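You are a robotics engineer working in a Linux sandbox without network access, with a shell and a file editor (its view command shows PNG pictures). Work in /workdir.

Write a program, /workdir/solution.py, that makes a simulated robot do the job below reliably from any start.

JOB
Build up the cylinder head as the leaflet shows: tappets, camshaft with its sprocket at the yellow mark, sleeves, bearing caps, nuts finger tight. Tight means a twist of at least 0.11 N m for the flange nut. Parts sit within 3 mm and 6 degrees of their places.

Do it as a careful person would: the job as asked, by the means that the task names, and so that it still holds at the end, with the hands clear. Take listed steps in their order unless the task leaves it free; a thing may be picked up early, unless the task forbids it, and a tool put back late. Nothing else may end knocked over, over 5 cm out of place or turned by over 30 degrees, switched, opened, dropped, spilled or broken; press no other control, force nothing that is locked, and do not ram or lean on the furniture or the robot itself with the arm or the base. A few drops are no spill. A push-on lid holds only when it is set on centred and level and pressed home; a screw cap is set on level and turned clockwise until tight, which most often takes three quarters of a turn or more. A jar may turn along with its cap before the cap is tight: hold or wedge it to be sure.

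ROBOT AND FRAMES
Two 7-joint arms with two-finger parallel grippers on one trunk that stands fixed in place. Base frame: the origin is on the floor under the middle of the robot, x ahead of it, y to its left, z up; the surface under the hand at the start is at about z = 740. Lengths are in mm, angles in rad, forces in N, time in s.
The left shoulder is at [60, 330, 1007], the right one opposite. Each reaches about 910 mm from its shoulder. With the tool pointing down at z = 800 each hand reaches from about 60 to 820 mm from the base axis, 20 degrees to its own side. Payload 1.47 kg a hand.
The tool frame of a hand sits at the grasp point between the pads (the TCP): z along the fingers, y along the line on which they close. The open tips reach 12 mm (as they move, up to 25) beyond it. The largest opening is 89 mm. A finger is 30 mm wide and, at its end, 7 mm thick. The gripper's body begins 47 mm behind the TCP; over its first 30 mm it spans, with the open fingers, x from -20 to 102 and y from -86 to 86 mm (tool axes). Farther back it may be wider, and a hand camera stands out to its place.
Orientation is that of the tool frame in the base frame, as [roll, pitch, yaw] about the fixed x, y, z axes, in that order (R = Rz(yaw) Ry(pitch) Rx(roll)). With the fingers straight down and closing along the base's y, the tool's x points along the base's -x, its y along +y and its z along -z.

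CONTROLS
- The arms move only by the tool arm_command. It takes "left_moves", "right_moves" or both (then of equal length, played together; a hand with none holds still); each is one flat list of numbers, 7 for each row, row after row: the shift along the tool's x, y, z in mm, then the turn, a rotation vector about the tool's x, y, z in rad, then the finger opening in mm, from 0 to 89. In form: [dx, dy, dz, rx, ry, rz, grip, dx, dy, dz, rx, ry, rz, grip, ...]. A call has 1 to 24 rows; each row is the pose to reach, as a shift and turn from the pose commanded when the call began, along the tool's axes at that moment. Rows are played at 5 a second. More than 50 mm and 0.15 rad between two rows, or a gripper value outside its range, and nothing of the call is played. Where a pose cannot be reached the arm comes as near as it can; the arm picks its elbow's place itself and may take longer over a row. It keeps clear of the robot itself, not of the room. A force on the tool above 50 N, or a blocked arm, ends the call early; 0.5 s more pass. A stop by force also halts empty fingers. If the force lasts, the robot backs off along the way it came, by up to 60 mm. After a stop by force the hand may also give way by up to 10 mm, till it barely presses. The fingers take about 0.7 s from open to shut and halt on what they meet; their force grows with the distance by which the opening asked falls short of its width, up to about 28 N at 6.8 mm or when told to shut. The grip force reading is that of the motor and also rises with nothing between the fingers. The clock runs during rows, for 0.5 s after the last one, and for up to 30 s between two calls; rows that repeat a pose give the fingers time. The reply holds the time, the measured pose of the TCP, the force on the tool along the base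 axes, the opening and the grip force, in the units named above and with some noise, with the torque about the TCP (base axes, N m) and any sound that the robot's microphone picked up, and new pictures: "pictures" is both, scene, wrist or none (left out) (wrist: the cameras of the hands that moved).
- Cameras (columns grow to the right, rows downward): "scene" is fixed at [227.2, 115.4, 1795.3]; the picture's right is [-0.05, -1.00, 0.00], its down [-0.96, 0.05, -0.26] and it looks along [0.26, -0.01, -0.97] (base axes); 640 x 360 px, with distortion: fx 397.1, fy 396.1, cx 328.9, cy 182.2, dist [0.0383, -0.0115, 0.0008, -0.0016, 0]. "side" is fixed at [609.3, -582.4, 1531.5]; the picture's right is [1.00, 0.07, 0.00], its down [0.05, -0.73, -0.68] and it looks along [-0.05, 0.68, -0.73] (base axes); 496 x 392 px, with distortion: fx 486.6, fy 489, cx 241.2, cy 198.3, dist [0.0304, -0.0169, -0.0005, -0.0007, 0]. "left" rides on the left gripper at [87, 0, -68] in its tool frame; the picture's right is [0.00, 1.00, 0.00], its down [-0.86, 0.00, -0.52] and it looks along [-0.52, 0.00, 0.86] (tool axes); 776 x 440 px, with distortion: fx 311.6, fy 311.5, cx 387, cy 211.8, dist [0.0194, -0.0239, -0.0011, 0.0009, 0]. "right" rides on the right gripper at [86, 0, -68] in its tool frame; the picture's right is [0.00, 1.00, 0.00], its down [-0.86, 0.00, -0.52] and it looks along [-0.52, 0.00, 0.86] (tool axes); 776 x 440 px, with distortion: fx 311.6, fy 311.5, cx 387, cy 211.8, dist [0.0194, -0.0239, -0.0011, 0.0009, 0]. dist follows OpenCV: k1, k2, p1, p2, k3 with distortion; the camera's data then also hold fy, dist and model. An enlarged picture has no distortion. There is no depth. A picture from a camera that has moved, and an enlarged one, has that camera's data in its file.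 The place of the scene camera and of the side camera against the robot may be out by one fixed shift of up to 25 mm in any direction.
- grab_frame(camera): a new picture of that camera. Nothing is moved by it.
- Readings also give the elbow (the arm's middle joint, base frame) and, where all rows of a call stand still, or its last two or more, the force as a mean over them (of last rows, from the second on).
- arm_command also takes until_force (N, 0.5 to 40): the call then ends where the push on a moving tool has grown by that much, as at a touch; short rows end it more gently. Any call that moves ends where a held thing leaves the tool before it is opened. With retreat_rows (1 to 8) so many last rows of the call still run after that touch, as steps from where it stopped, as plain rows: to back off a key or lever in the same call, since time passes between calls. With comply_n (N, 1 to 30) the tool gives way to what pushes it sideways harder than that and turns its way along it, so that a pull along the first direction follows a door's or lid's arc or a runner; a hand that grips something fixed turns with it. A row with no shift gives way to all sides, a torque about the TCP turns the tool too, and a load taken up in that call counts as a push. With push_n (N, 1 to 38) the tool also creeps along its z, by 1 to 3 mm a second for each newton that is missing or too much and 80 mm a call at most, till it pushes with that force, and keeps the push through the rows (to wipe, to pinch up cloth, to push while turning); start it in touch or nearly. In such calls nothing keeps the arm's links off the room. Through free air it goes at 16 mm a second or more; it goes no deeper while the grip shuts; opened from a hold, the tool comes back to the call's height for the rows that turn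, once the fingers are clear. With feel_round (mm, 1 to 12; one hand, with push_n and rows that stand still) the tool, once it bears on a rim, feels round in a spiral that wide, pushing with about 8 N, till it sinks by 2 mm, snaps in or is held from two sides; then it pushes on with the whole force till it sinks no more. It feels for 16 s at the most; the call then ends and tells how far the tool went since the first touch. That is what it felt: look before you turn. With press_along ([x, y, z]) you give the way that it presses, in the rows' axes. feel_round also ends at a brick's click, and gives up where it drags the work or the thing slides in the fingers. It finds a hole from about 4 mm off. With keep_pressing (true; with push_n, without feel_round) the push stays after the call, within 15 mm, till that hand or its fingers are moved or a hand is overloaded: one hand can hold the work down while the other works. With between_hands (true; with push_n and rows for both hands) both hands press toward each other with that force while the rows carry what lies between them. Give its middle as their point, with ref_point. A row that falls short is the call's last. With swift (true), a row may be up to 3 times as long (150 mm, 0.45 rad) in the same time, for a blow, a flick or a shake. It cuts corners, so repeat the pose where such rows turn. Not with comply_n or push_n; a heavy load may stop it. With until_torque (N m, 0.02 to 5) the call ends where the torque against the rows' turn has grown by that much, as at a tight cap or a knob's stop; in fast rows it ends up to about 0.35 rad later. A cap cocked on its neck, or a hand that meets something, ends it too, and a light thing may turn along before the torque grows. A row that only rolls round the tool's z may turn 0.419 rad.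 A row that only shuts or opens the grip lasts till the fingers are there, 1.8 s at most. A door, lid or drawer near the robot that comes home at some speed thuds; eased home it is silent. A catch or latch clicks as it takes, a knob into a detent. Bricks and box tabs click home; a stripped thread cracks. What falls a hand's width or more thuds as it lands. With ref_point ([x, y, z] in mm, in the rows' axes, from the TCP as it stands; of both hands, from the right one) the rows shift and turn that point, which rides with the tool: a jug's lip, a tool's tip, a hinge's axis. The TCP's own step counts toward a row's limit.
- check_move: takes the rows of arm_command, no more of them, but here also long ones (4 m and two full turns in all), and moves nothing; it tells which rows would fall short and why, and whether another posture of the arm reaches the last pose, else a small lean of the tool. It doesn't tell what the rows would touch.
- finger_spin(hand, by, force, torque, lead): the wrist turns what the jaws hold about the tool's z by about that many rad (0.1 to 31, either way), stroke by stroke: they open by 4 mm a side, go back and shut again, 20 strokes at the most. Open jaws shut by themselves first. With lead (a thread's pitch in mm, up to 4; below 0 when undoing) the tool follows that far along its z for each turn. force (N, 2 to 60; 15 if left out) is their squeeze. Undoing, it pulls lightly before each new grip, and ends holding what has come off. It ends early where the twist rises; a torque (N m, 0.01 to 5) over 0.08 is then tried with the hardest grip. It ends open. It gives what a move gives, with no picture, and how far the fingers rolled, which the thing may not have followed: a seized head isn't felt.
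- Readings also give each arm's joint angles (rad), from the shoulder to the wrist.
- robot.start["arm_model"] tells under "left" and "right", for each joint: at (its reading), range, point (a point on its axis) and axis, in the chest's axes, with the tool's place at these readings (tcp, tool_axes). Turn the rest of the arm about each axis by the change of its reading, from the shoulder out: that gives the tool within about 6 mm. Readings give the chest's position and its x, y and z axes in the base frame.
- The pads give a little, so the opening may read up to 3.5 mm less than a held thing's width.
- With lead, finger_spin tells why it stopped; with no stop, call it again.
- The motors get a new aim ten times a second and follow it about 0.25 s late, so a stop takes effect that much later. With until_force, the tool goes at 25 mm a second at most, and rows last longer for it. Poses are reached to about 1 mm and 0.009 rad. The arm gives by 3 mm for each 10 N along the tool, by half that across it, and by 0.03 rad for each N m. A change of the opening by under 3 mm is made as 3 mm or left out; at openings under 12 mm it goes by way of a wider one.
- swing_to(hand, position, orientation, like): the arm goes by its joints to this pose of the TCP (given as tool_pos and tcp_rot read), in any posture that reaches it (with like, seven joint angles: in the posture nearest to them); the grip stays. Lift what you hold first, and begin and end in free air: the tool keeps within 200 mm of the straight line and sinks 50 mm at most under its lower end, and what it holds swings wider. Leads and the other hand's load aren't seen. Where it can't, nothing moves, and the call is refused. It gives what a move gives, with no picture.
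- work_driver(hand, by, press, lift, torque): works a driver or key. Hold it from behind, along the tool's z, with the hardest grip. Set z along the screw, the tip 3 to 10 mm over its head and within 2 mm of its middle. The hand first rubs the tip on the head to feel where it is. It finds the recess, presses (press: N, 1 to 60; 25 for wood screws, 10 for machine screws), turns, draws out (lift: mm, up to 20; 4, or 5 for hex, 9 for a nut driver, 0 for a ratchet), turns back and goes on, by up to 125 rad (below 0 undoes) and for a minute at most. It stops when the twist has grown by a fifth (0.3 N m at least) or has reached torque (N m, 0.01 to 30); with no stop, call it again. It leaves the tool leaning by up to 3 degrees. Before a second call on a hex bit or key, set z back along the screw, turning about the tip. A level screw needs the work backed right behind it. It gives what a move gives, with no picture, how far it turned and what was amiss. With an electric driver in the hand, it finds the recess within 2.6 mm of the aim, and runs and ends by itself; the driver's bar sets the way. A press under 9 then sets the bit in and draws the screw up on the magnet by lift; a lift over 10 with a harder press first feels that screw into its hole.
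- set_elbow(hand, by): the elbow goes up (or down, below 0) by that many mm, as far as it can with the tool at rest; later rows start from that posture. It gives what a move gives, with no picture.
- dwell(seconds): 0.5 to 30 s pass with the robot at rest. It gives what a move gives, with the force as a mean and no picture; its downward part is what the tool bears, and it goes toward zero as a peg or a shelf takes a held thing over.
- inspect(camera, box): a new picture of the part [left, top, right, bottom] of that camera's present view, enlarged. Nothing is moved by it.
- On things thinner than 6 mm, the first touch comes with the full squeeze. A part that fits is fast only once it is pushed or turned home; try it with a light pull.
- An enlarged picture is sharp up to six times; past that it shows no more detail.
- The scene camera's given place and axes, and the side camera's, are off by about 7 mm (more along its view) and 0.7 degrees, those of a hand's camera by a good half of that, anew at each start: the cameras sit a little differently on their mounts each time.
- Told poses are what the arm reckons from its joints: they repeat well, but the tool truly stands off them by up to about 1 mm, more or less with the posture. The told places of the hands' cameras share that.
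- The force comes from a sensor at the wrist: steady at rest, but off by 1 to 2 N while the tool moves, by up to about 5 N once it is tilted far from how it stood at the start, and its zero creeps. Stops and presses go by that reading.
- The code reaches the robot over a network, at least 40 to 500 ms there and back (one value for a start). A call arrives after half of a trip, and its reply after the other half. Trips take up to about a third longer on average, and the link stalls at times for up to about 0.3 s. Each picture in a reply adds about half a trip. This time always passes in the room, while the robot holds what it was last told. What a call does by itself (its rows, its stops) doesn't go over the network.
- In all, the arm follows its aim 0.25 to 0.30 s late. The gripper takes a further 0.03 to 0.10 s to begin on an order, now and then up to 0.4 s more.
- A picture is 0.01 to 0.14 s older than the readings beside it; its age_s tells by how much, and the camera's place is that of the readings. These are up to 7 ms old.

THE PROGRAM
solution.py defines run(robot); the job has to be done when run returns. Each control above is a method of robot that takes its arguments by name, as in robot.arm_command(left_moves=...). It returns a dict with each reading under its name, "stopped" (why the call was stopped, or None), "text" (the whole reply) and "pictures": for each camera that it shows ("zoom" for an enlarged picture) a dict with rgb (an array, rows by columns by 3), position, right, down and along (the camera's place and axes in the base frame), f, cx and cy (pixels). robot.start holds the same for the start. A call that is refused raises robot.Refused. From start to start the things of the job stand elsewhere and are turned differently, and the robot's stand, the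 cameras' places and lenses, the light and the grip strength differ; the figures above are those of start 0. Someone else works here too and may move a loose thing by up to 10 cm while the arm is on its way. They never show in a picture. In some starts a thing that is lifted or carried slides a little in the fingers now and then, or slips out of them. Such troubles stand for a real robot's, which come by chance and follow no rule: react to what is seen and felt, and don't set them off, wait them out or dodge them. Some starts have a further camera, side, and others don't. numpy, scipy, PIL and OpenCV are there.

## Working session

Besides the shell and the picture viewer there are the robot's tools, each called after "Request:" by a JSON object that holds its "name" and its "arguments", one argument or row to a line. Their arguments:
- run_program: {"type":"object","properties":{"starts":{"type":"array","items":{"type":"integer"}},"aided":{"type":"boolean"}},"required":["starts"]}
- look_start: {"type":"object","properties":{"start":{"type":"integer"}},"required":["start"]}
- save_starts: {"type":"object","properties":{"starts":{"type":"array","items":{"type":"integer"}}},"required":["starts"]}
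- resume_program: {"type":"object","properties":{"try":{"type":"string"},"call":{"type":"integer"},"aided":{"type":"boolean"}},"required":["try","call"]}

Start 0 reads:
time_s: 0.0
left_tool_pos: [431.8, 330.3, 1051.3]
left_tcp_rot: [3.142, 0.0, 3.141]
left_wrist_force: [0.0, 0.0, 0.0]
left_torque: [0.0, 0.0, 0.0]
left_finger_gap: 88.8
left_finger_force: 0.1
left_joint angles: [-0.894, -0.511, 0.705, 2.149, 0.328, 1.405, 2.831]
left_elbow: [19.1, 224.0, 1282.0]
right_tool_pos: [380.5, -91.2, 1065.8]
right_tcp_rot: [3.141, 0.0, 3.141]
right_wrist_force: [0.0, 0.0, 0.0]
right_torque: [0.0, 0.0, 0.0]
right_finger_gap: 88.8
right_finger_force: 0.1
right_joint angles: [0.787, -0.271, -0.127, 2.035, -0.035, 1.377, -2.47]
right_elbow: [45.0, -354.9, 1303.1]
chest position: [0.0, -0.0, 1006.9]
chest axes: [[1.0, -0.0004, 0.0], [0.0004, 1.0, 0.0], [0.0, 0.0, 1.0]]
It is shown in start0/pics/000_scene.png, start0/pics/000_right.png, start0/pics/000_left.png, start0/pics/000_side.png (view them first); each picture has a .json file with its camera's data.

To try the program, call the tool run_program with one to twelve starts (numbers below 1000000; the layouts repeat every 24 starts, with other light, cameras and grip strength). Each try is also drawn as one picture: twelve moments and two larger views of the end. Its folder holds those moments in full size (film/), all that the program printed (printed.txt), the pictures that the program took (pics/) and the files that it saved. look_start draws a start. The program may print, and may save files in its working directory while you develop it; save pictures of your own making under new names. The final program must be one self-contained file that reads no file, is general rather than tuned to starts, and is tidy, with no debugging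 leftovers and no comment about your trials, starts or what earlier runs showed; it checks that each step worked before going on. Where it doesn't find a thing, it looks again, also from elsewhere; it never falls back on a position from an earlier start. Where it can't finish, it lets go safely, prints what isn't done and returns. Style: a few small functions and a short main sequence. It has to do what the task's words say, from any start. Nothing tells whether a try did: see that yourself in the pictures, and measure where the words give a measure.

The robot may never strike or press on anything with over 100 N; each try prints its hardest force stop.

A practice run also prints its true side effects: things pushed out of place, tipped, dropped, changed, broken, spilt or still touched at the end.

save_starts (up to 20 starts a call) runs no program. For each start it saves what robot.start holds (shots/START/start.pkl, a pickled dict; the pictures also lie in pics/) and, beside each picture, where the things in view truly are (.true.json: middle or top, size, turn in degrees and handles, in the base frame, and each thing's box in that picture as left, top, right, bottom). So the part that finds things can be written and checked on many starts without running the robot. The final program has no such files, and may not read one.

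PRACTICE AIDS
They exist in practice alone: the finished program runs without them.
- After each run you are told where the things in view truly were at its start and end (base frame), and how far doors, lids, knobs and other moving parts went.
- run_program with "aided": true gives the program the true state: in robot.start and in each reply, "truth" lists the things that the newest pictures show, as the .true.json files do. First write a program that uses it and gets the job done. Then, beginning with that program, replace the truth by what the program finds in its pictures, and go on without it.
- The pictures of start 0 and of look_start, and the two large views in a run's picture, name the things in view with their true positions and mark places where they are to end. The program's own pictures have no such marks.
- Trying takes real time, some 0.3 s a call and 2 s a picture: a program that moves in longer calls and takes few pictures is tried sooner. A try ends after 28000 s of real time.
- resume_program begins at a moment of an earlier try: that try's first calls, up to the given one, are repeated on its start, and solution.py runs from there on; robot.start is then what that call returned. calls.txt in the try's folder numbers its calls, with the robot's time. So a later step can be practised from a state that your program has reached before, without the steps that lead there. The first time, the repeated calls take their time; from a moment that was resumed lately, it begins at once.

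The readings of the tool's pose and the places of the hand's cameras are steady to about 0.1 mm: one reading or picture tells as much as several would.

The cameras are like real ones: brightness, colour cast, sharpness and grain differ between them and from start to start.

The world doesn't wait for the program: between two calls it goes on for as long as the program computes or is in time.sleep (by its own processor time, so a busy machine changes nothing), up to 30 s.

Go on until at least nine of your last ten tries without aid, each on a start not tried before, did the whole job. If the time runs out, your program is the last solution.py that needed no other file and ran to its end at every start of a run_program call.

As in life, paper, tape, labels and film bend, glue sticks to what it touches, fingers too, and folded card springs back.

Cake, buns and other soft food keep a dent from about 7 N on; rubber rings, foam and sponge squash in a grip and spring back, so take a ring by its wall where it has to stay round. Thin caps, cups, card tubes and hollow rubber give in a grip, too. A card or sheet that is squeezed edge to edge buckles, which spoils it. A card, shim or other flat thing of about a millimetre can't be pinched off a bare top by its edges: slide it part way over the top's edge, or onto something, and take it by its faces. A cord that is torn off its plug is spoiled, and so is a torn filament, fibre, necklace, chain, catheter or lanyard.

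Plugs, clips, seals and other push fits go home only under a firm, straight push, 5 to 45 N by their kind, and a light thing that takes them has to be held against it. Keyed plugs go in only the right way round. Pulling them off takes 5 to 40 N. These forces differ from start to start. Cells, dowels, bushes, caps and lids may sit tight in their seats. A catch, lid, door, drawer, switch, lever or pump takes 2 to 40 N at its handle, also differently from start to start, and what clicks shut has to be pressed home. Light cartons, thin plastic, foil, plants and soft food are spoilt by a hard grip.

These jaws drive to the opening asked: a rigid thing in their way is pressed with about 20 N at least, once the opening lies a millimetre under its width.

```bash
cd /workdir; ls -laR . | head -60; cat start0/pics/*.json | head -100; nproc; free -g; python3 -V
```

```text
.:
total 16
drwxr-xr-x  4 agent agent 4096 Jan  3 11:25 .
drwxr-xr-x 22 root  root  4096 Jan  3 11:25 ..
drwxr-xr-x  2 agent agent 4096 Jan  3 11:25 pics
drwxr-xr-x  3 agent agent 4096 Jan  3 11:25 start0

./pics:
total 8
drwxr-xr-x 2 agent agent 4096 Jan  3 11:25 .
drwxr-xr-x 4 agent agent 4096 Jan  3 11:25 ..

./start0:
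total 12
drwxr-xr-x 3 agent agent 4096 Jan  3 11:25 .
drwxr-xr-x 4 agent agent 4096 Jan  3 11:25 ..
drwxr-xr-x 2 agent agent 4096 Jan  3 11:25 pics

./start0/pics:
total 1604
drwxr-xr-x 2 agent agent   4096 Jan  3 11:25 .
drwxr-xr-x 3 agent agent   4096 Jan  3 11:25 ..
-rw-r--r-- 1 agent agent    273 Jan  1  1970 000_left.json
-rw-r--r-- 1 agent agent 486887 Jan  1  1970 000_left.png
-rw-r--r-- 1 agent agent    273 Jan  1  1970 000_right.json
-rw-r--r-- 1 agent agent 478929 Jan  1  1970 000_right.png
-rw-r--r-- 1 agent agent    275 Jan  1  1970 000_scene.json
-rw-r--r-- 1 agent agent 349243 Jan  1  1970 000_scene.png
-rw-r--r-- 1 agent agent    275 Jan  1  1970 000_side.json
-rw-r--r-- 1 agent agent 298568 Jan  1  1970 000_side.png
{"position": [345.5, 330.3, 1118.7], "right": [0.0028, 1.0, 0.0008], "down": [0.8565, -0.0029, 0.5162], "along": [0.5162, -0.0007, -0.8565], "f": 311.6, "cx": 387.0, "cy": 211.8, "fy": 311.5, "dist": [0.0194, -0.0239, -0.0011, 0.0009, 0], "model": "radial", "age_s": 0.048}{"position": [294.0, -91.0, 1133.7], "right": [0.0031, 1.0, 0.0011], "down": [0.8567, -0.0032, 0.5157], "along": [0.5158, -0.0006, -0.8567], "f": 311.6, "cx": 387.0, "cy": 211.8, "fy": 311.5, "dist": [0.0194, -0.0239, -0.0011, 0.0009, 0], "model": "radial", "age_s": 0.023}{"position": [227.2, 115.4, 1795.3], "right": [-0.052, -0.9986, 0.0], "down": [-0.9638, 0.0502, -0.2617], "along": [0.2613, -0.0136, -0.9651], "f": 397.1, "cx": 328.9, "cy": 182.2, "fy": 396.1, "dist": [0.0383, -0.0115, 0.0008, -0.0016, 0], "model": "radial", "age_s": 0.104}{"position": [609.3, -582.4, 1531.5], "right": [0.9973, 0.0735, 0.0], "down": [0.054, -0.7325, -0.6787], "along": [-0.0499, 0.6768, -0.7345], "f": 486.6, "cx": 241.2, "cy": 198.3, "fy": 489.0, "dist": [0.0304, -0.0169, -0.0005, -0.0007, 0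], "model": "radial", "age_s": 0.067}2
               total        used        free      shared  buff/cache   available
Mem:               3           0           3           0           0           3
Swap:              0           0           0
Python 3.13.15
```

View /workdir/start0/pics/000_scene.png

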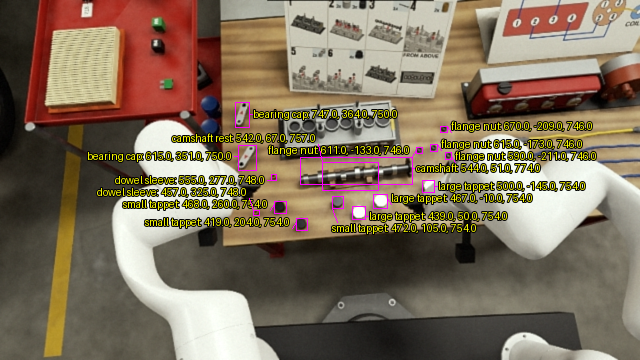

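View /workdir/start0/pics/000_right.png

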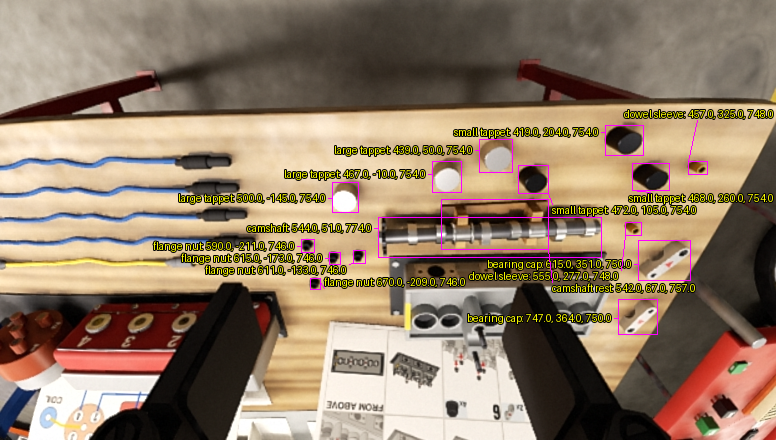

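View /workdir/start0/pics/000_left.png

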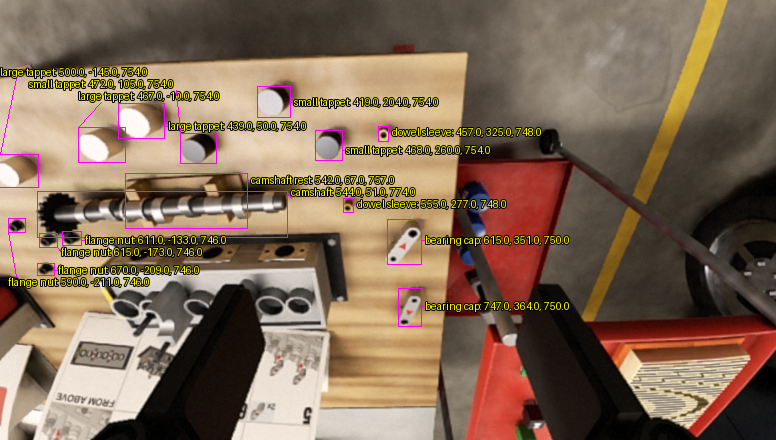

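View /workdir/start0/pics/000_side.png

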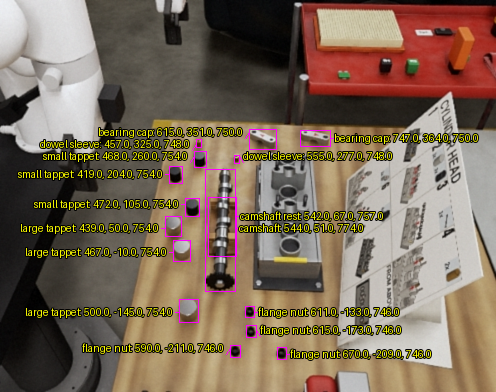

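Request:
{"name": "save_starts", "arguments": {
  "starts": [0,1,2,3,4,5,6,7,8,9,10,11]
}}

```text
shots/0: start.pkl, pics/000_scene.true.json, pics/000_right.true.json, pics/000_left.true.json, pics/000_side.true.json
shots/1: start.pkl, pics/000_scene.true.json, pics/000_right.true.json, pics/000_left.true.json, pics/000_side.true.json
shots/2: start.pkl, pics/000_scene.true.json, pics/000_right.true.json, pics/000_left.true.json, pics/000_side.true.json
shots/3: start.pkl, pics/000_scene.true.json, pics/000_right.true.json, pics/000_left.true.json, pics/000_side.true.json
shots/4: start.pkl, pics/000_scene.true.json, pics/000_right.true.json, pics/000_left.true.json, pics/000_side.true.json
shots/5: start.pkl, pics/000_scene.true.json, pics/000_right.true.json, pics/000_left.true.json, pics/000_side.true.json
shots/6: start.pkl, pics/000_scene.true.json, pics/000_right.true.json, pics/000_left.true.json, pics/000_side.true.json
shots/7: start.pkl, pics/000_scene.true.json, pics/000_right.true.json, pics/000_left.true.json, pics/000_side.true.json
shots/8: start.pkl, pics/000_scene.true.json, pics/000_right.true.json, pics/000_left.true.json, pics/000_side.true.json
shots/9: start.pkl, pics/000_scene.true.json, pics/000_right.true.json, pics/000_left.true.json, pics/000_side.true.json
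shots/10: start.pkl, pics/000_scene.true.json, pics/000_right.true.json, pics/000_left.true.json, pics/000_side.true.json
shots/11: start.pkl, pics/000_scene.true.json, pics/000_right.true.json, pics/000_left.true.json, pics/000_side.true.json
```

```bash
cd /workdir; ls -R shots | head -40; cat shots/0/pics/*scene.true.json; pip list 2>/dev/null
```

```text
shots:
0
1
10
11
2
3
4
5
6
7
8
9

shots/0:
pics
start.pkl

shots/0/pics:
000_left.json
000_left.png
000_left.true.json
000_right.json
000_right.png
000_right.true.json
000_scene.json
000_scene.png
000_scene.true.json
000_side.json
000_side.png
000_side.true.json

shots/1:
pics
start.pkl

shots/1/pics:
000_left.json
000_left.png
000_left.true.json
{"time_s": 0.0, "things": [{"name": "small tappet", "centre": [468.0, 260.0, 754.0], "size": [28.0, 28.0, 28.0], "yaw": 34.0, "tilt": 0, "foot_top_z": [740.0, 768.0], "box": [274, 201, 286, 213]}, {"name": "large tappet", "centre": [439.0, 50.0, 754.0], "size": [33.0, 33.0, 28.0], "yaw": 5.0, "tilt": 0, "foot_top_z": [740.0, 768.0], "box": [352, 206, 365, 219]}, {"name": "large tappet", "centre": [467.0, -10.0, 754.0], "size": [33.0, 33.0, 28.0], "yaw": -71.0, "tilt": 0, "foot_top_z": [740.0, 768.0], "box": [373, 194, 387, 208]}, {"name": "small tappet", "centre": [419.0, 204.0, 754.0], "size": [28.0, 28.0, 28.0], "yaw": -128.0, "tilt": 0, "foot_top_z": [740.0, 768.0], "box": [296, 218, 307, 230]}, {"name": "small tappet", "centre": [472.0, 105.0, 754.0], "size": [28.0, 28.0, 28.0], "yaw": -176.0, "tilt": 0, "foot_top_z": [740.0, 768.0], "box": [332, 196, 343, 208]}, {"name": "large tappet", "centre": [500.0, -145.0, 754.0], "size": [33.0, 33.0, 28.0], "yaw": -95.0, "tilt": 0, "foot_top_z": [740.0, 768.0], "box": [422, 180, 434, 192]}, {"name": "camshaft", "centre": [544.0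, 51.0, 774.0], "size": [302.0, 54.0, 54.0], "yaw": -87.0, "tilt": 4, "foot_top_z": [745.0, 803.0], "box": [300, 157, 412, 184]}, {"name": "dowel sleeve", "centre": [457.0, 325.0, 748.0], "size": [12.0, 12.0, 16.0], "yaw": -48.0, "tilt": 0, "foot_top_z": [740.0, 756.0], "box": [253, 210, 259, 215]}, {"name": "bearing cap", "centre": [615.0, 351.0, 750.0], "size": [20.0, 72.0, 21.0], "yaw": -121.0, "tilt": 0, "foot_top_z": [740.0, 761.0], "box": [238, 145, 256, 170]}, {"name": "dowel sleeve", "centre": [555.0, 277.0, 748.0], "size": [12.0, 12.0, 16.0], "yaw": 46.0, "tilt": 0, "foot_top_z": [740.0, 756.0], "box": [271, 174, 276, 180]}, {"name": "bearing cap", "centre": [747.0, 364.0, 750.0], "size": [20.0, 72.0, 21.0], "yaw": 74.0, "tilt": 0, "foot_top_z": [740.0, 761.0], "box": [235, 102, 249, 127]}, {"name": "flange nut", "centre": [615.0, -173.0, 746.0], "size": [18.0, 18.0, 12.0], "yaw": 3.0, "tilt": 0, "foot_top_z": [740.0, 751.0], "box": [430, 144, 437, 151]}, {"name": "flange nut", "centre": [611.0, -133.0, 746.0], "size": [18.0, 18.0, 12.0], "yaw": -50.0, "tilt": 0, "foot_top_z": [740.0, 751.0], "box": [416, 147, 422, 153]}, {"name": "flange nut", "centre": [670.0, -209.0, 746.0], "size": [18.0, 18.0, 12.0], "yaw": -29.0, "tilt": 0, "foot_top_z": [740.0, 751.0], "box": [440, 126, 447, 132]}, {"name": "flange nut", "centre": [590.0, -211.0, 746.0], "size": [18.0, 18.0, 12.0], "yaw": 65.0, "tilt": 0, "foot_top_z": [740.0, 751.0], "box": [445, 152, 451, 159]}, {"name": "camshaft rest", "centre": [542.0, 67.0, 757.0], "size": [150.0, 56.0, 34.0], "yaw": -87.0, "tilt": 0, "foot_top_z": [740.0, 774.0], "box": [322, 162, 378, 190]}]}
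```

Request:
{"name": "save_starts", "arguments": {
  "starts": [12,13,14,15,16,17,18,19,20,21,22,23]
}}

```text
shots/12: start.pkl, pics/000_scene.true.json, pics/000_right.true.json, pics/000_left.true.json, pics/000_side.true.json
shots/13: start.pkl, pics/000_scene.true.json, pics/000_right.true.json, pics/000_left.true.json, pics/000_side.true.json
shots/14: start.pkl, pics/000_scene.true.json, pics/000_right.true.json, pics/000_left.true.json, pics/000_side.true.json
shots/15: start.pkl, pics/000_scene.true.json, pics/000_right.true.json, pics/000_left.true.json, pics/000_side.true.json
shots/16: start.pkl, pics/000_scene.true.json, pics/000_right.true.json, pics/000_left.true.json, pics/000_side.true.json
shots/17: start.pkl, pics/000_scene.true.json, pics/000_right.true.json, pics/000_left.true.json, pics/000_side.true.json
shots/18: start.pkl, pics/000_scene.true.json, pics/000_right.true.json, pics/000_left.true.json, pics/000_side.true.json
shots/19: start.pkl, pics/000_scene.true.json, pics/000_right.true.json, pics/000_left.true.json, pics/000_side.true.json
shots/20: start.pkl, pics/000_scene.true.json, pics/000_right.true.json, pics/000_left.true.json, pics/000_side.true.json
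shots/21: start.pkl, pics/000_scene.true.json, pics/000_right.true.json, pics/000_left.true.json, pics/000_side.true.json
shots/22: start.pkl, pics/000_scene.true.json, pics/000_right.true.json, pics/000_left.true.json, pics/000_side.true.json
shots/23: start.pkl, pics/000_scene.true.json, pics/000_right.true.json, pics/000_left.true.json, pics/000_side.true.json
```

```bash
cd /workdir; mkdir -p w; cat > w/mont.py <<'E'
import cv2,sys,numpy as np
def mont(ims,cols,out=None):
    h=max(i.shape[0] for i in ims);w=max(i.shape[1] for i in ims)
    rows=(len(ims)+cols-1)//cols
    M=np.zeros((rows*h,cols*w,3),np.uint8)
    for k,i in enumerate(ims):
        if i.ndim==2:i=cv2.cvtColor(i,cv2.COLOR_GRAY2BGR)
        M[k//cols*h:k//cols*h+i.shape[0],k%cols*w:k%cols*w+i.shape[1]]=i
    if out:cv2.imwrite(out,M)
    return M
if __name__=='__main__':
    mont([cv2.imread(f) for f in sys.argv[3:]],int(sys.argv[2]),sys.argv[1])
E
python3 w/mont.py w/a.png 3 $(for i in 0 1 2 3 4 5 6 7 8 9 10 11; do echo shots/$i/pics/000_scene.png; done); python3 w/mont.py w/b.png 3 $(for i in $(seq 12 23); do echo shots/$i/pics/000_scene.png; done)
python3 - <<'E'
import json,pickle
for s in range(24):
    d=pickle.load(open(f'/workdir/shots/{s}/start.pkl','rb'))
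    th={}
    for c in d['pictures']:
        for t in json.load(open(f'/workdir/shots/{s}/pics/000_{c}.true.json'))['things']:
            th[(t['name'],tuple(t['centre']))]=t
    print(s,d['left_tool_pos'],d['right_tool_pos'],d['chest position'],list(d['pictures']),len(th))
    for k in sorted(th):
        t=th[k]
        if k[0] in('camshaft','camshaft rest'):print('   ',k,t['size'],t['yaw'],t['tilt'])
    print('    ',[(k[0][0]+k[0].split()[-1][0],int(k[1][0]),int(k[1][1])) for k in sorted(th) if not k[0].startswith('cam')])
E
```

```text
0 [431.8, 330.3, 1051.3] [380.5, -91.2, 1065.8] [0.0, -0.0, 1006.9] ['scene', 'right', 'left', 'side'] 16
    ('camshaft', (544.0, 51.0, 774.0)) [302.0, 54.0, 54.0] -87.0 4
    ('camshaft rest', (542.0, 67.0, 757.0)) [150.0, 56.0, 34.0] -87.0 0
     [('bc', 615, 351), ('bc', 747, 364), ('ds', 457, 325), ('ds', 555, 277), ('fn', 590, -211), ('fn', 611, -133), ('fn', 615, -173), ('fn', 670, -209), ('lt', 439, 50), ('lt', 467, -10), ('lt', 500, -145), ('st', 419, 204), ('st', 468, 260), ('st', 472, 105)]
1 [421.3, 191.5, 1066.1] [362.5, -148.3, 1142.1] [0.0, -0.1, 1007.1] ['scene', 'right', 'left', 'side'] 16
    ('camshaft', (546.0, -7.0, 774.0)) [302.0, 54.0, 54.0] -89.0 4
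    ('camshaft rest', (545.0, 9.0, 757.0)) [150.0, 56.0, 34.0] -89.0 0
     [('bc', 614, 304), ('bc', 636, 236), ('ds', 515, 221), ('ds', 555, 260), ('fn', 624, -197), ('fn', 636, -315), ('fn', 745, -246), ('fn', 776, -197), ('lt', 451, -239), ('lt', 477, -54), ('lt', 510, -229), ('st', 458, 168), ('st', 475, 16), ('st', 475, 92)]
2 [372.1, 121.4, 1118.3] [349.6, -177.6, 1120.9] [0.1, 0.1, 1006.9] ['scene', 'right', 'left', 'side'] 16
    ('camshaft', (554.0, -64.0, 774.0)) [302.0, 54.0, 54.0] -99.0 4
    ('camshaft rest', (556.0, -48.0, 757.0)) [150.0, 56.0, 34.0] -99.0 0
     [('bc', 591, 226), ('bc', 718, 198), ('ds', 465, 218), ('ds', 539, 160), ('fn', 564, -255), ('fn', 620, -390), ('fn', 634, -331), ('fn', 726, -283), ('lt', 443, -82), ('lt', 464, -171), ('lt', 471, -258), ('st', 441, 132), ('st', 460, 74), ('st', 501, 126)]
3 [361.5, 150.7, 1144.8] [450.7, -104.4, 1043.9] [-0.0, 0.1, 1007.1] ['scene', 'right', 'left', 'side'] 16
    ('camshaft', (488.0, -43.0, 774.0)) [302.0, 54.0, 54.0] -97.0 4
    ('camshaft rest', (490.0, -27.0, 757.0)) [150.0, 56.0, 34.0] -97.0 0
     [('bc', 593, 222), ('bc', 746, 221), ('ds', 443, 272), ('ds', 477, 238), ('fn', 476, -307), ('fn', 572, -224), ('fn', 612, -304), ('fn', 705, -224), ('lt', 370, -208), ('lt', 383, -56), ('lt', 395, -120), ('st', 387, 28), ('st', 418, 199), ('st', 420, 142)]
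4 [335.5, 201.6, 1142.9] [363.2, -145.9, 1133.8] [0.0, -0.1, 1007.1] ['scene', 'right', 'left', 'side'] 15
    ('camshaft', (576.0, -9.0, 774.0)) [302.0, 54.0, 54.0] -84.0 4
     [('bc', 660, 268), ('bc', 752, 256), ('ds', 491, 280), ('ds', 526, 227), ('fn', 546, -300), ('fn', 614, -208), ('fn', 759, -314), ('fn', 824, -245), ('lt', 464, -154), ('lt', 465, -25), ('lt', 539, -204), ('st', 423, 81), ('st', 458, 161), ('st', 482, 93)]
5 [407.0, 220.2, 1091.5] [350.9, -173.6, 1132.2] [-0.0, -0.0, 1007.1] ['scene', 'right', 'left', 'side'] 15
    ('camshaft', (571.0, -59.0, 774.0)) [302.0, 54.0, 54.0] -91.0 4
     [('bc', 704, 223), ('bc', 739, 160), ('ds', 462, 100), ('ds', 564, 234), ('fn', 584, -252), ('fn', 642, -276), ('fn', 670, -323), ('fn', 718, -242), ('lt', 452, -162), ('lt', 469, -71), ('lt', 471, -252), ('st', 478, 0), ('st', 478, 161), ('st', 617, 214)]
6 [425.5, 182.0, 1076.5] [367.0, -135.8, 1087.4] [0.0, -0.0, 1007.2] ['scene', 'right', 'left', 'side'] 16
    ('camshaft', (539.0, 8.0, 774.0)) [302.0, 54.0, 54.0] -87.0 4
    ('camshaft rest', (537.0, 24.0, 757.0)) [150.0, 56.0, 34.0] -87.0 0
     [('bc', 598, 236), ('bc', 675, 234), ('ds', 453, 183), ('ds', 498, 249), ('fn', 523, -239), ('fn', 554, -322), ('fn', 616, -239), ('fn', 692, -238), ('lt', 425, -74), ('lt', 459, -134), ('lt', 505, -186), ('st', 433, 56), ('st', 443, 110), ('st', 461, -10)]
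7 [369.4, 130.1, 1130.0] [355.5, -164.0, 1123.5] [-0.1, -0.0, 1007.0] ['scene', 'right', 'left', 'side'] 16
    ('camshaft', (496.0, -163.0, 774.0)) [302.0, 54.0, 54.0] -92.0 4
    ('camshaft rest', (496.0, -147.0, 757.0)) [150.0, 56.0, 34.0] -92.0 0
     [('bc', 659, 210), ('bc', 705, 108), ('ds', 396, 15), ('ds', 580, 210), ('fn', 583, -485), ('fn', 584, -371), ('fn', 621, -305), ('fn', 637, -387), ('lt', 390, -132), ('lt', 408, -206), ('lt', 497, -388), ('st', 395, -39), ('st', 473, 138), ('st', 503, 33)]
8 [374.6, 114.6, 1076.9] [402.9, -226.8, 1082.7] [0.0, -0.0, 1006.9] ['scene', 'right', 'left', 'side'] 16
    ('camshaft', (548.0, -72.0, 774.0)) [302.0, 54.0, 54.0] -87.0 4
    ('camshaft rest', (546.0, -57.0, 757.0)) [150.0, 56.0, 34.0] -87.0 0
     [('bc', 697, 171), ('bc', 698, 113), ('ds', 541, 193), ('ds', 556, 137), ('fn', 531, -266), ('fn', 576, -278), ('fn', 644, -487), ('fn', 702, -337), ('lt', 399, -191), ('lt', 457, -163), ('lt', 464, -267), ('st', 427, -13), ('st', 474, 70), ('st', 475, -95)]
9 [390.9, 247.8, 1101.2] [382.0, -85.9, 1093.6] [-0.0, 0.1, 1007.0] ['scene', 'right', 'left', 'side'] 16
    ('camshaft', (600.0, -28.0, 774.0)) [302.0, 54.0, 54.0] -84.0 4
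    ('camshaft rest', (598.0, -13.0, 757.0)) [150.0, 56.0, 34.0] -84.0 0
     [('bc', 586, 334), ('bc', 703, 314), ('ds', 517, 361), ('ds', 540, 226), ('fn', 672, -135), ('fn', 688, -218), ('fn', 803, -217), ('fn', 817, -105), ('lt', 480, -27), ('lt', 506, 33), ('lt', 532, -86), ('st', 450, 139), ('st', 453, 63), ('st', 507, 179)]
10 [388.7, 252.0, 1109.6] [382.9, -81.7, 1061.8] [0.1, -0.1, 1006.9] ['scene', 'right', 'left', 'side'] 16
    ('camshaft', (517.0, -42.0, 774.0)) [302.0, 54.0, 54.0] -90.0 4
    ('camshaft rest', (517.0, -26.0, 757.0)) [150.0, 56.0, 34.0] -90.0 0
     [('bc', 580, 273), ('bc', 765, 229), ('ds', 427, 178), ('ds', 494, 300), ('fn', 585, -244), ('fn', 617, -321), ('fn', 699, -262), ('fn', 780, -306), ('lt', 395, -74), ('lt', 419, -14), ('lt', 490, -268), ('st', 439, 256), ('st', 441, 135), ('st', 550, 195)]
11 [408.2, 218.3, 1079.5] [372.8, -120.3, 1077.1] [0.0, -0.0, 1007.0] ['scene', 'right', 'left', 'side'] 16
    ('camshaft', (562.0, 33.0, 774.0)) [302.0, 54.0, 54.0] -94.0 4
    ('camshaft rest', (562.0, 49.0, 757.0)) [150.0, 56.0, 34.0] -94.0 0
     [('bc', 716, 247), ('bc', 776, 295), ('ds', 484, 343), ('ds', 595, 270), ('fn', 476, -52), ('fn', 581, -249), ('fn', 619, -201), ('fn', 666, -204), ('lt', 485, -144), ('lt', 492, -236), ('lt', 495, 101), ('st', 462, 177), ('st', 474, 46), ('st', 490, 261)]
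12 [361.4, 151.3, 1142.9] [421.9, -191.2, 1057.2] [-0.1, 0.0, 1007.0] ['scene', 'right', 'left', 'side'] 16
    ('camshaft', (615.0, -13.0, 774.0)) [302.0, 54.0, 54.0] -98.0 4
     [('bc', 609, 229), ('bc', 818, 204), ('ds', 674, 243), ('ds', 705, 224), ('fn', 530, -204), ('fn', 605, -225), ('fn', 668, -363), ('fn', 763, -247), ('lt', 502, -116), ('lt', 503, -42), ('lt', 579, -294), ('pb', 467, -427), ('st', 518, 85), ('st', 550, 144), ('st', 636, 177)]
13 [391.5, 247.2, 1063.8] [465.6, -196.7, 1042.3] [-0.2, 0.1, 1006.9] ['scene', 'right', 'left', 'side'] 16
    ('camshaft', (612.0, -8.0, 774.0)) [302.0, 54.0, 54.0] -93.0 4
     [('bc', 729, 273), ('bc', 768, 220), ('ds', 575, 247), ('ds', 635, 288), ('fn', 539, -255), ('fn', 667, -224), ('fn', 739, -211), ('fn', 742, -263), ('lt', 486, -45), ('lt', 498, -180), ('lt', 615, -233), ('pb', 482, -392), ('st', 485, 169), ('st', 543, 34), ('st', 599, 181)]
14 [374.8, 111.5, 1114.9] [357.8, -159.5, 1148.6] [-0.1, -0.1, 1007.2] ['scene', 'right', 'left', 'side'] 16
    ('camshaft', (420.0, -81.0, 774.0)) [302.0, 54.0, 54.0] -96.0 4
    ('camshaft rest', (421.0, -65.0, 757.0)) [150.0, 56.0, 34.0] -96.0 0
     [('bc', 481, 143), ('bc', 666, 170), ('ds', 420, 165), ('ds', 511, 187), ('fn', 453, -315), ('fn', 487, -363), ('fn', 495, -298), ('fn', 629, -275), ('lt', 300, -164), ('lt', 333, -70), ('lt', 334, -233), ('st', 296, 4), ('st', 365, 23), ('st', 370, 150)]
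15 [480.7, 304.2, 1047.2] [404.2, -534.2, 1050.0] [-0.1, 0.1, 1007.0] ['scene', 'right', 'left', 'side'] 16
    ('camshaft', (591.0, 65.0, 774.0)) [302.0, 54.0, 54.0] -94.0 4
     [('bc', 648, 337), ('bc', 736, 317), ('ds', 539, 249), ('ds', 586, 284), ('fn', 608, -149), ('fn', 664, -112), ('fn', 710, -238), ('fn', 820, -105), ('lt', 492, 40), ('lt', 504, -88), ('lt', 542, -148), ('pb', 522, -345), ('st', 492, 203), ('st', 495, -36), ('st', 497, 257)]
16 [367.7, 135.4, 1109.6] [433.2, -162.4, 1051.7] [-0.1, 0.1, 1007.0] ['scene', 'right', 'left', 'side'] 16
    ('camshaft', (555.0, -79.0, 774.0)) [302.0, 54.0, 54.0] -94.0 4
    ('camshaft rest', (555.0, -63.0, 757.0)) [150.0, 56.0, 34.0] -94.0 0
     [('bc', 624, 247), ('bc', 714, 164), ('ds', 564, 176), ('ds', 626, 190), ('fn', 566, -400), ('fn', 603, -267), ('fn', 645, -281), ('fn', 694, -283), ('lt', 449, -90), ('lt', 474, -287), ('lt', 482, -151), ('st', 432, -28), ('st', 499, 68), ('st', 501, 152)]
17 [423.9, 185.5, 1057.3] [426.7, -178.7, 1060.9] [0.1, 0.1, 1007.0] ['scene', 'right', 'left', 'side'] 16
    ('camshaft', (432.0, -74.0, 774.0)) [302.0, 54.0, 54.0] -82.0 4
    ('camshaft rest', (429.0, -58.0, 757.0)) [150.0, 56.0, 34.0] -82.0 0
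     [('bc', 556, 129), ('bc', 654, 136), ('ds', 490, 197), ('ds', 516, 162), ('fn', 565, -305), ('fn', 610, -415), ('fn', 699, -180), ('fn', 703, -295), ('lt', 340, -215), ('lt', 349, -143), ('lt', 501, -355), ('st', 326, -18), ('st', 345, 59), ('st', 347, -88)]
18 [368.9, 133.7, 1145.8] [422.2, -190.8, 1058.9] [-0.2, -0.0, 1006.9] ['scene', 'right', 'left', 'side'] 16
    ('camshaft', (556.0, -95.0, 774.0)) [302.0, 54.0, 54.0] -91.0 4
    ('camshaft rest', (555.0, -79.0, 757.0)) [150.0, 56.0, 34.0] -91.0 0
     [('bc', 594, 197), ('bc', 687, 174), ('ds', 491, 211), ('ds', 595, 132), ('fn', 554, -284), ('fn', 607, -324), ('fn', 611, -366), ('fn', 645, -313), ('lt', 459, -134), ('lt', 469, -350), ('lt', 479, -253), ('st', 446, 113), ('st', 449, 19), ('st', 450, -35)]
19 [386.6, 64.1, 1145.4] [385.5, -256.2, 1074.7] [-0.0, 0.1, 1007.1] ['scene', 'right', 'left', 'side'] 16
    ('camshaft', (517.0, -136.0, 774.0)) [302.0, 54.0, 54.0] -95.0 4
    ('camshaft rest', (518.0, -120.0, 757.0)) [150.0, 56.0, 34.0] -95.0 0
     [('bc', 626, 86), ('bc', 680, 149), ('ds', 439, 154), ('ds', 557, 37), ('fn', 493, -338), ('fn', 580, -363), ('fn', 635, -347), ('fn', 676, -331), ('lt', 411, -384), ('lt', 412, -231), ('lt', 414, -147), ('st', 415, -4), ('st', 430, -58), ('st', 503, 54)]
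20 [406.9, 219.4, 1095.6] [359.6, -155.4, 1100.5] [0.2, -0.1, 1006.8] ['scene', 'right', 'left', 'side'] 16
    ('camshaft', (353.0, -78.0, 774.0)) [302.0, 54.0, 54.0] -90.0 4
    ('camshaft rest', (352.0, -62.0, 757.0)) [150.0, 56.0, 34.0] -90.0 0
     [('bc', 427, 170), ('bc', 540, 182), ('ds', 243, 144), ('ds', 448, 248), ('fn', 287, -226), ('fn', 389, -344), ('fn', 590, -220), ('fn', 596, -140), ('lt', 251, -107), ('lt', 273, -170), ('lt', 289, -288), ('st', 253, 86), ('st', 286, 27), ('st', 287, 202)]
21 [419.7, 194.6, 1137.4] [373.1, -120.3, 1120.7] [0.1, -0.1, 1007.1] ['scene', 'right', 'left', 'side'] 15
    ('camshaft', (615.0, 12.0, 774.0)) [302.0, 54.0, 54.0] -92.0 4
     [('bc', 732, 236), ('bc', 820, 294), ('ds', 550, 209), ('ds', 645, 221), ('fn', 549, -255), ('fn', 702, -216), ('fn', 764, -241), ('fn', 768, -279), ('lt', 498, -125), ('lt', 508, -40), ('lt', 601, -241), ('st', 501, 183), ('st', 503, 29), ('st', 505, 239)]
22 [439.5, 244.0, 1040.6] [448.0, -223.8, 1054.6] [0.0, -0.0, 1007.2] ['scene', 'right', 'left', 'side'] 16
    ('camshaft', (631.0, -20.0, 774.0)) [302.0, 54.0, 54.0] -94.0 4
     [('bc', 731, 211), ('bc', 848, 234), ('ds', 559, 234), ('ds', 619, 229), ('fn', 684, -300), ('fn', 692, -255), ('fn', 784, -335), ('fn', 794, -236), ('lt', 550, -257), ('lt', 555, -126), ('lt', 566, -20), ('pb', 502, -412), ('st', 508, -28), ('st', 563, 41), ('st', 573, 95)]
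23 [423.6, 187.5, 1133.2] [359.7, -154.9, 1113.9] [0.0, 0.1, 1007.0] ['scene', 'right', 'left', 'side'] 16
    ('camshaft', (532.0, -109.0, 774.0)) [302.0, 54.0, 54.0] -90.0 4
    ('camshaft rest', (531.0, -93.0, 757.0)) [150.0, 56.0, 34.0] -90.0 0
     [('bc', 610, 123), ('bc', 631, 170), ('ds', 532, 89), ('ds', 575, 75), ('fn', 531, -342), ('fn', 577, -293), ('fn', 602, -399), ('fn', 656, -310), ('lt', 430, -192), ('lt', 435, -139), ('lt', 446, -348), ('st', 442, 163), ('st', 458, 7), ('st', 475, 87)]
```

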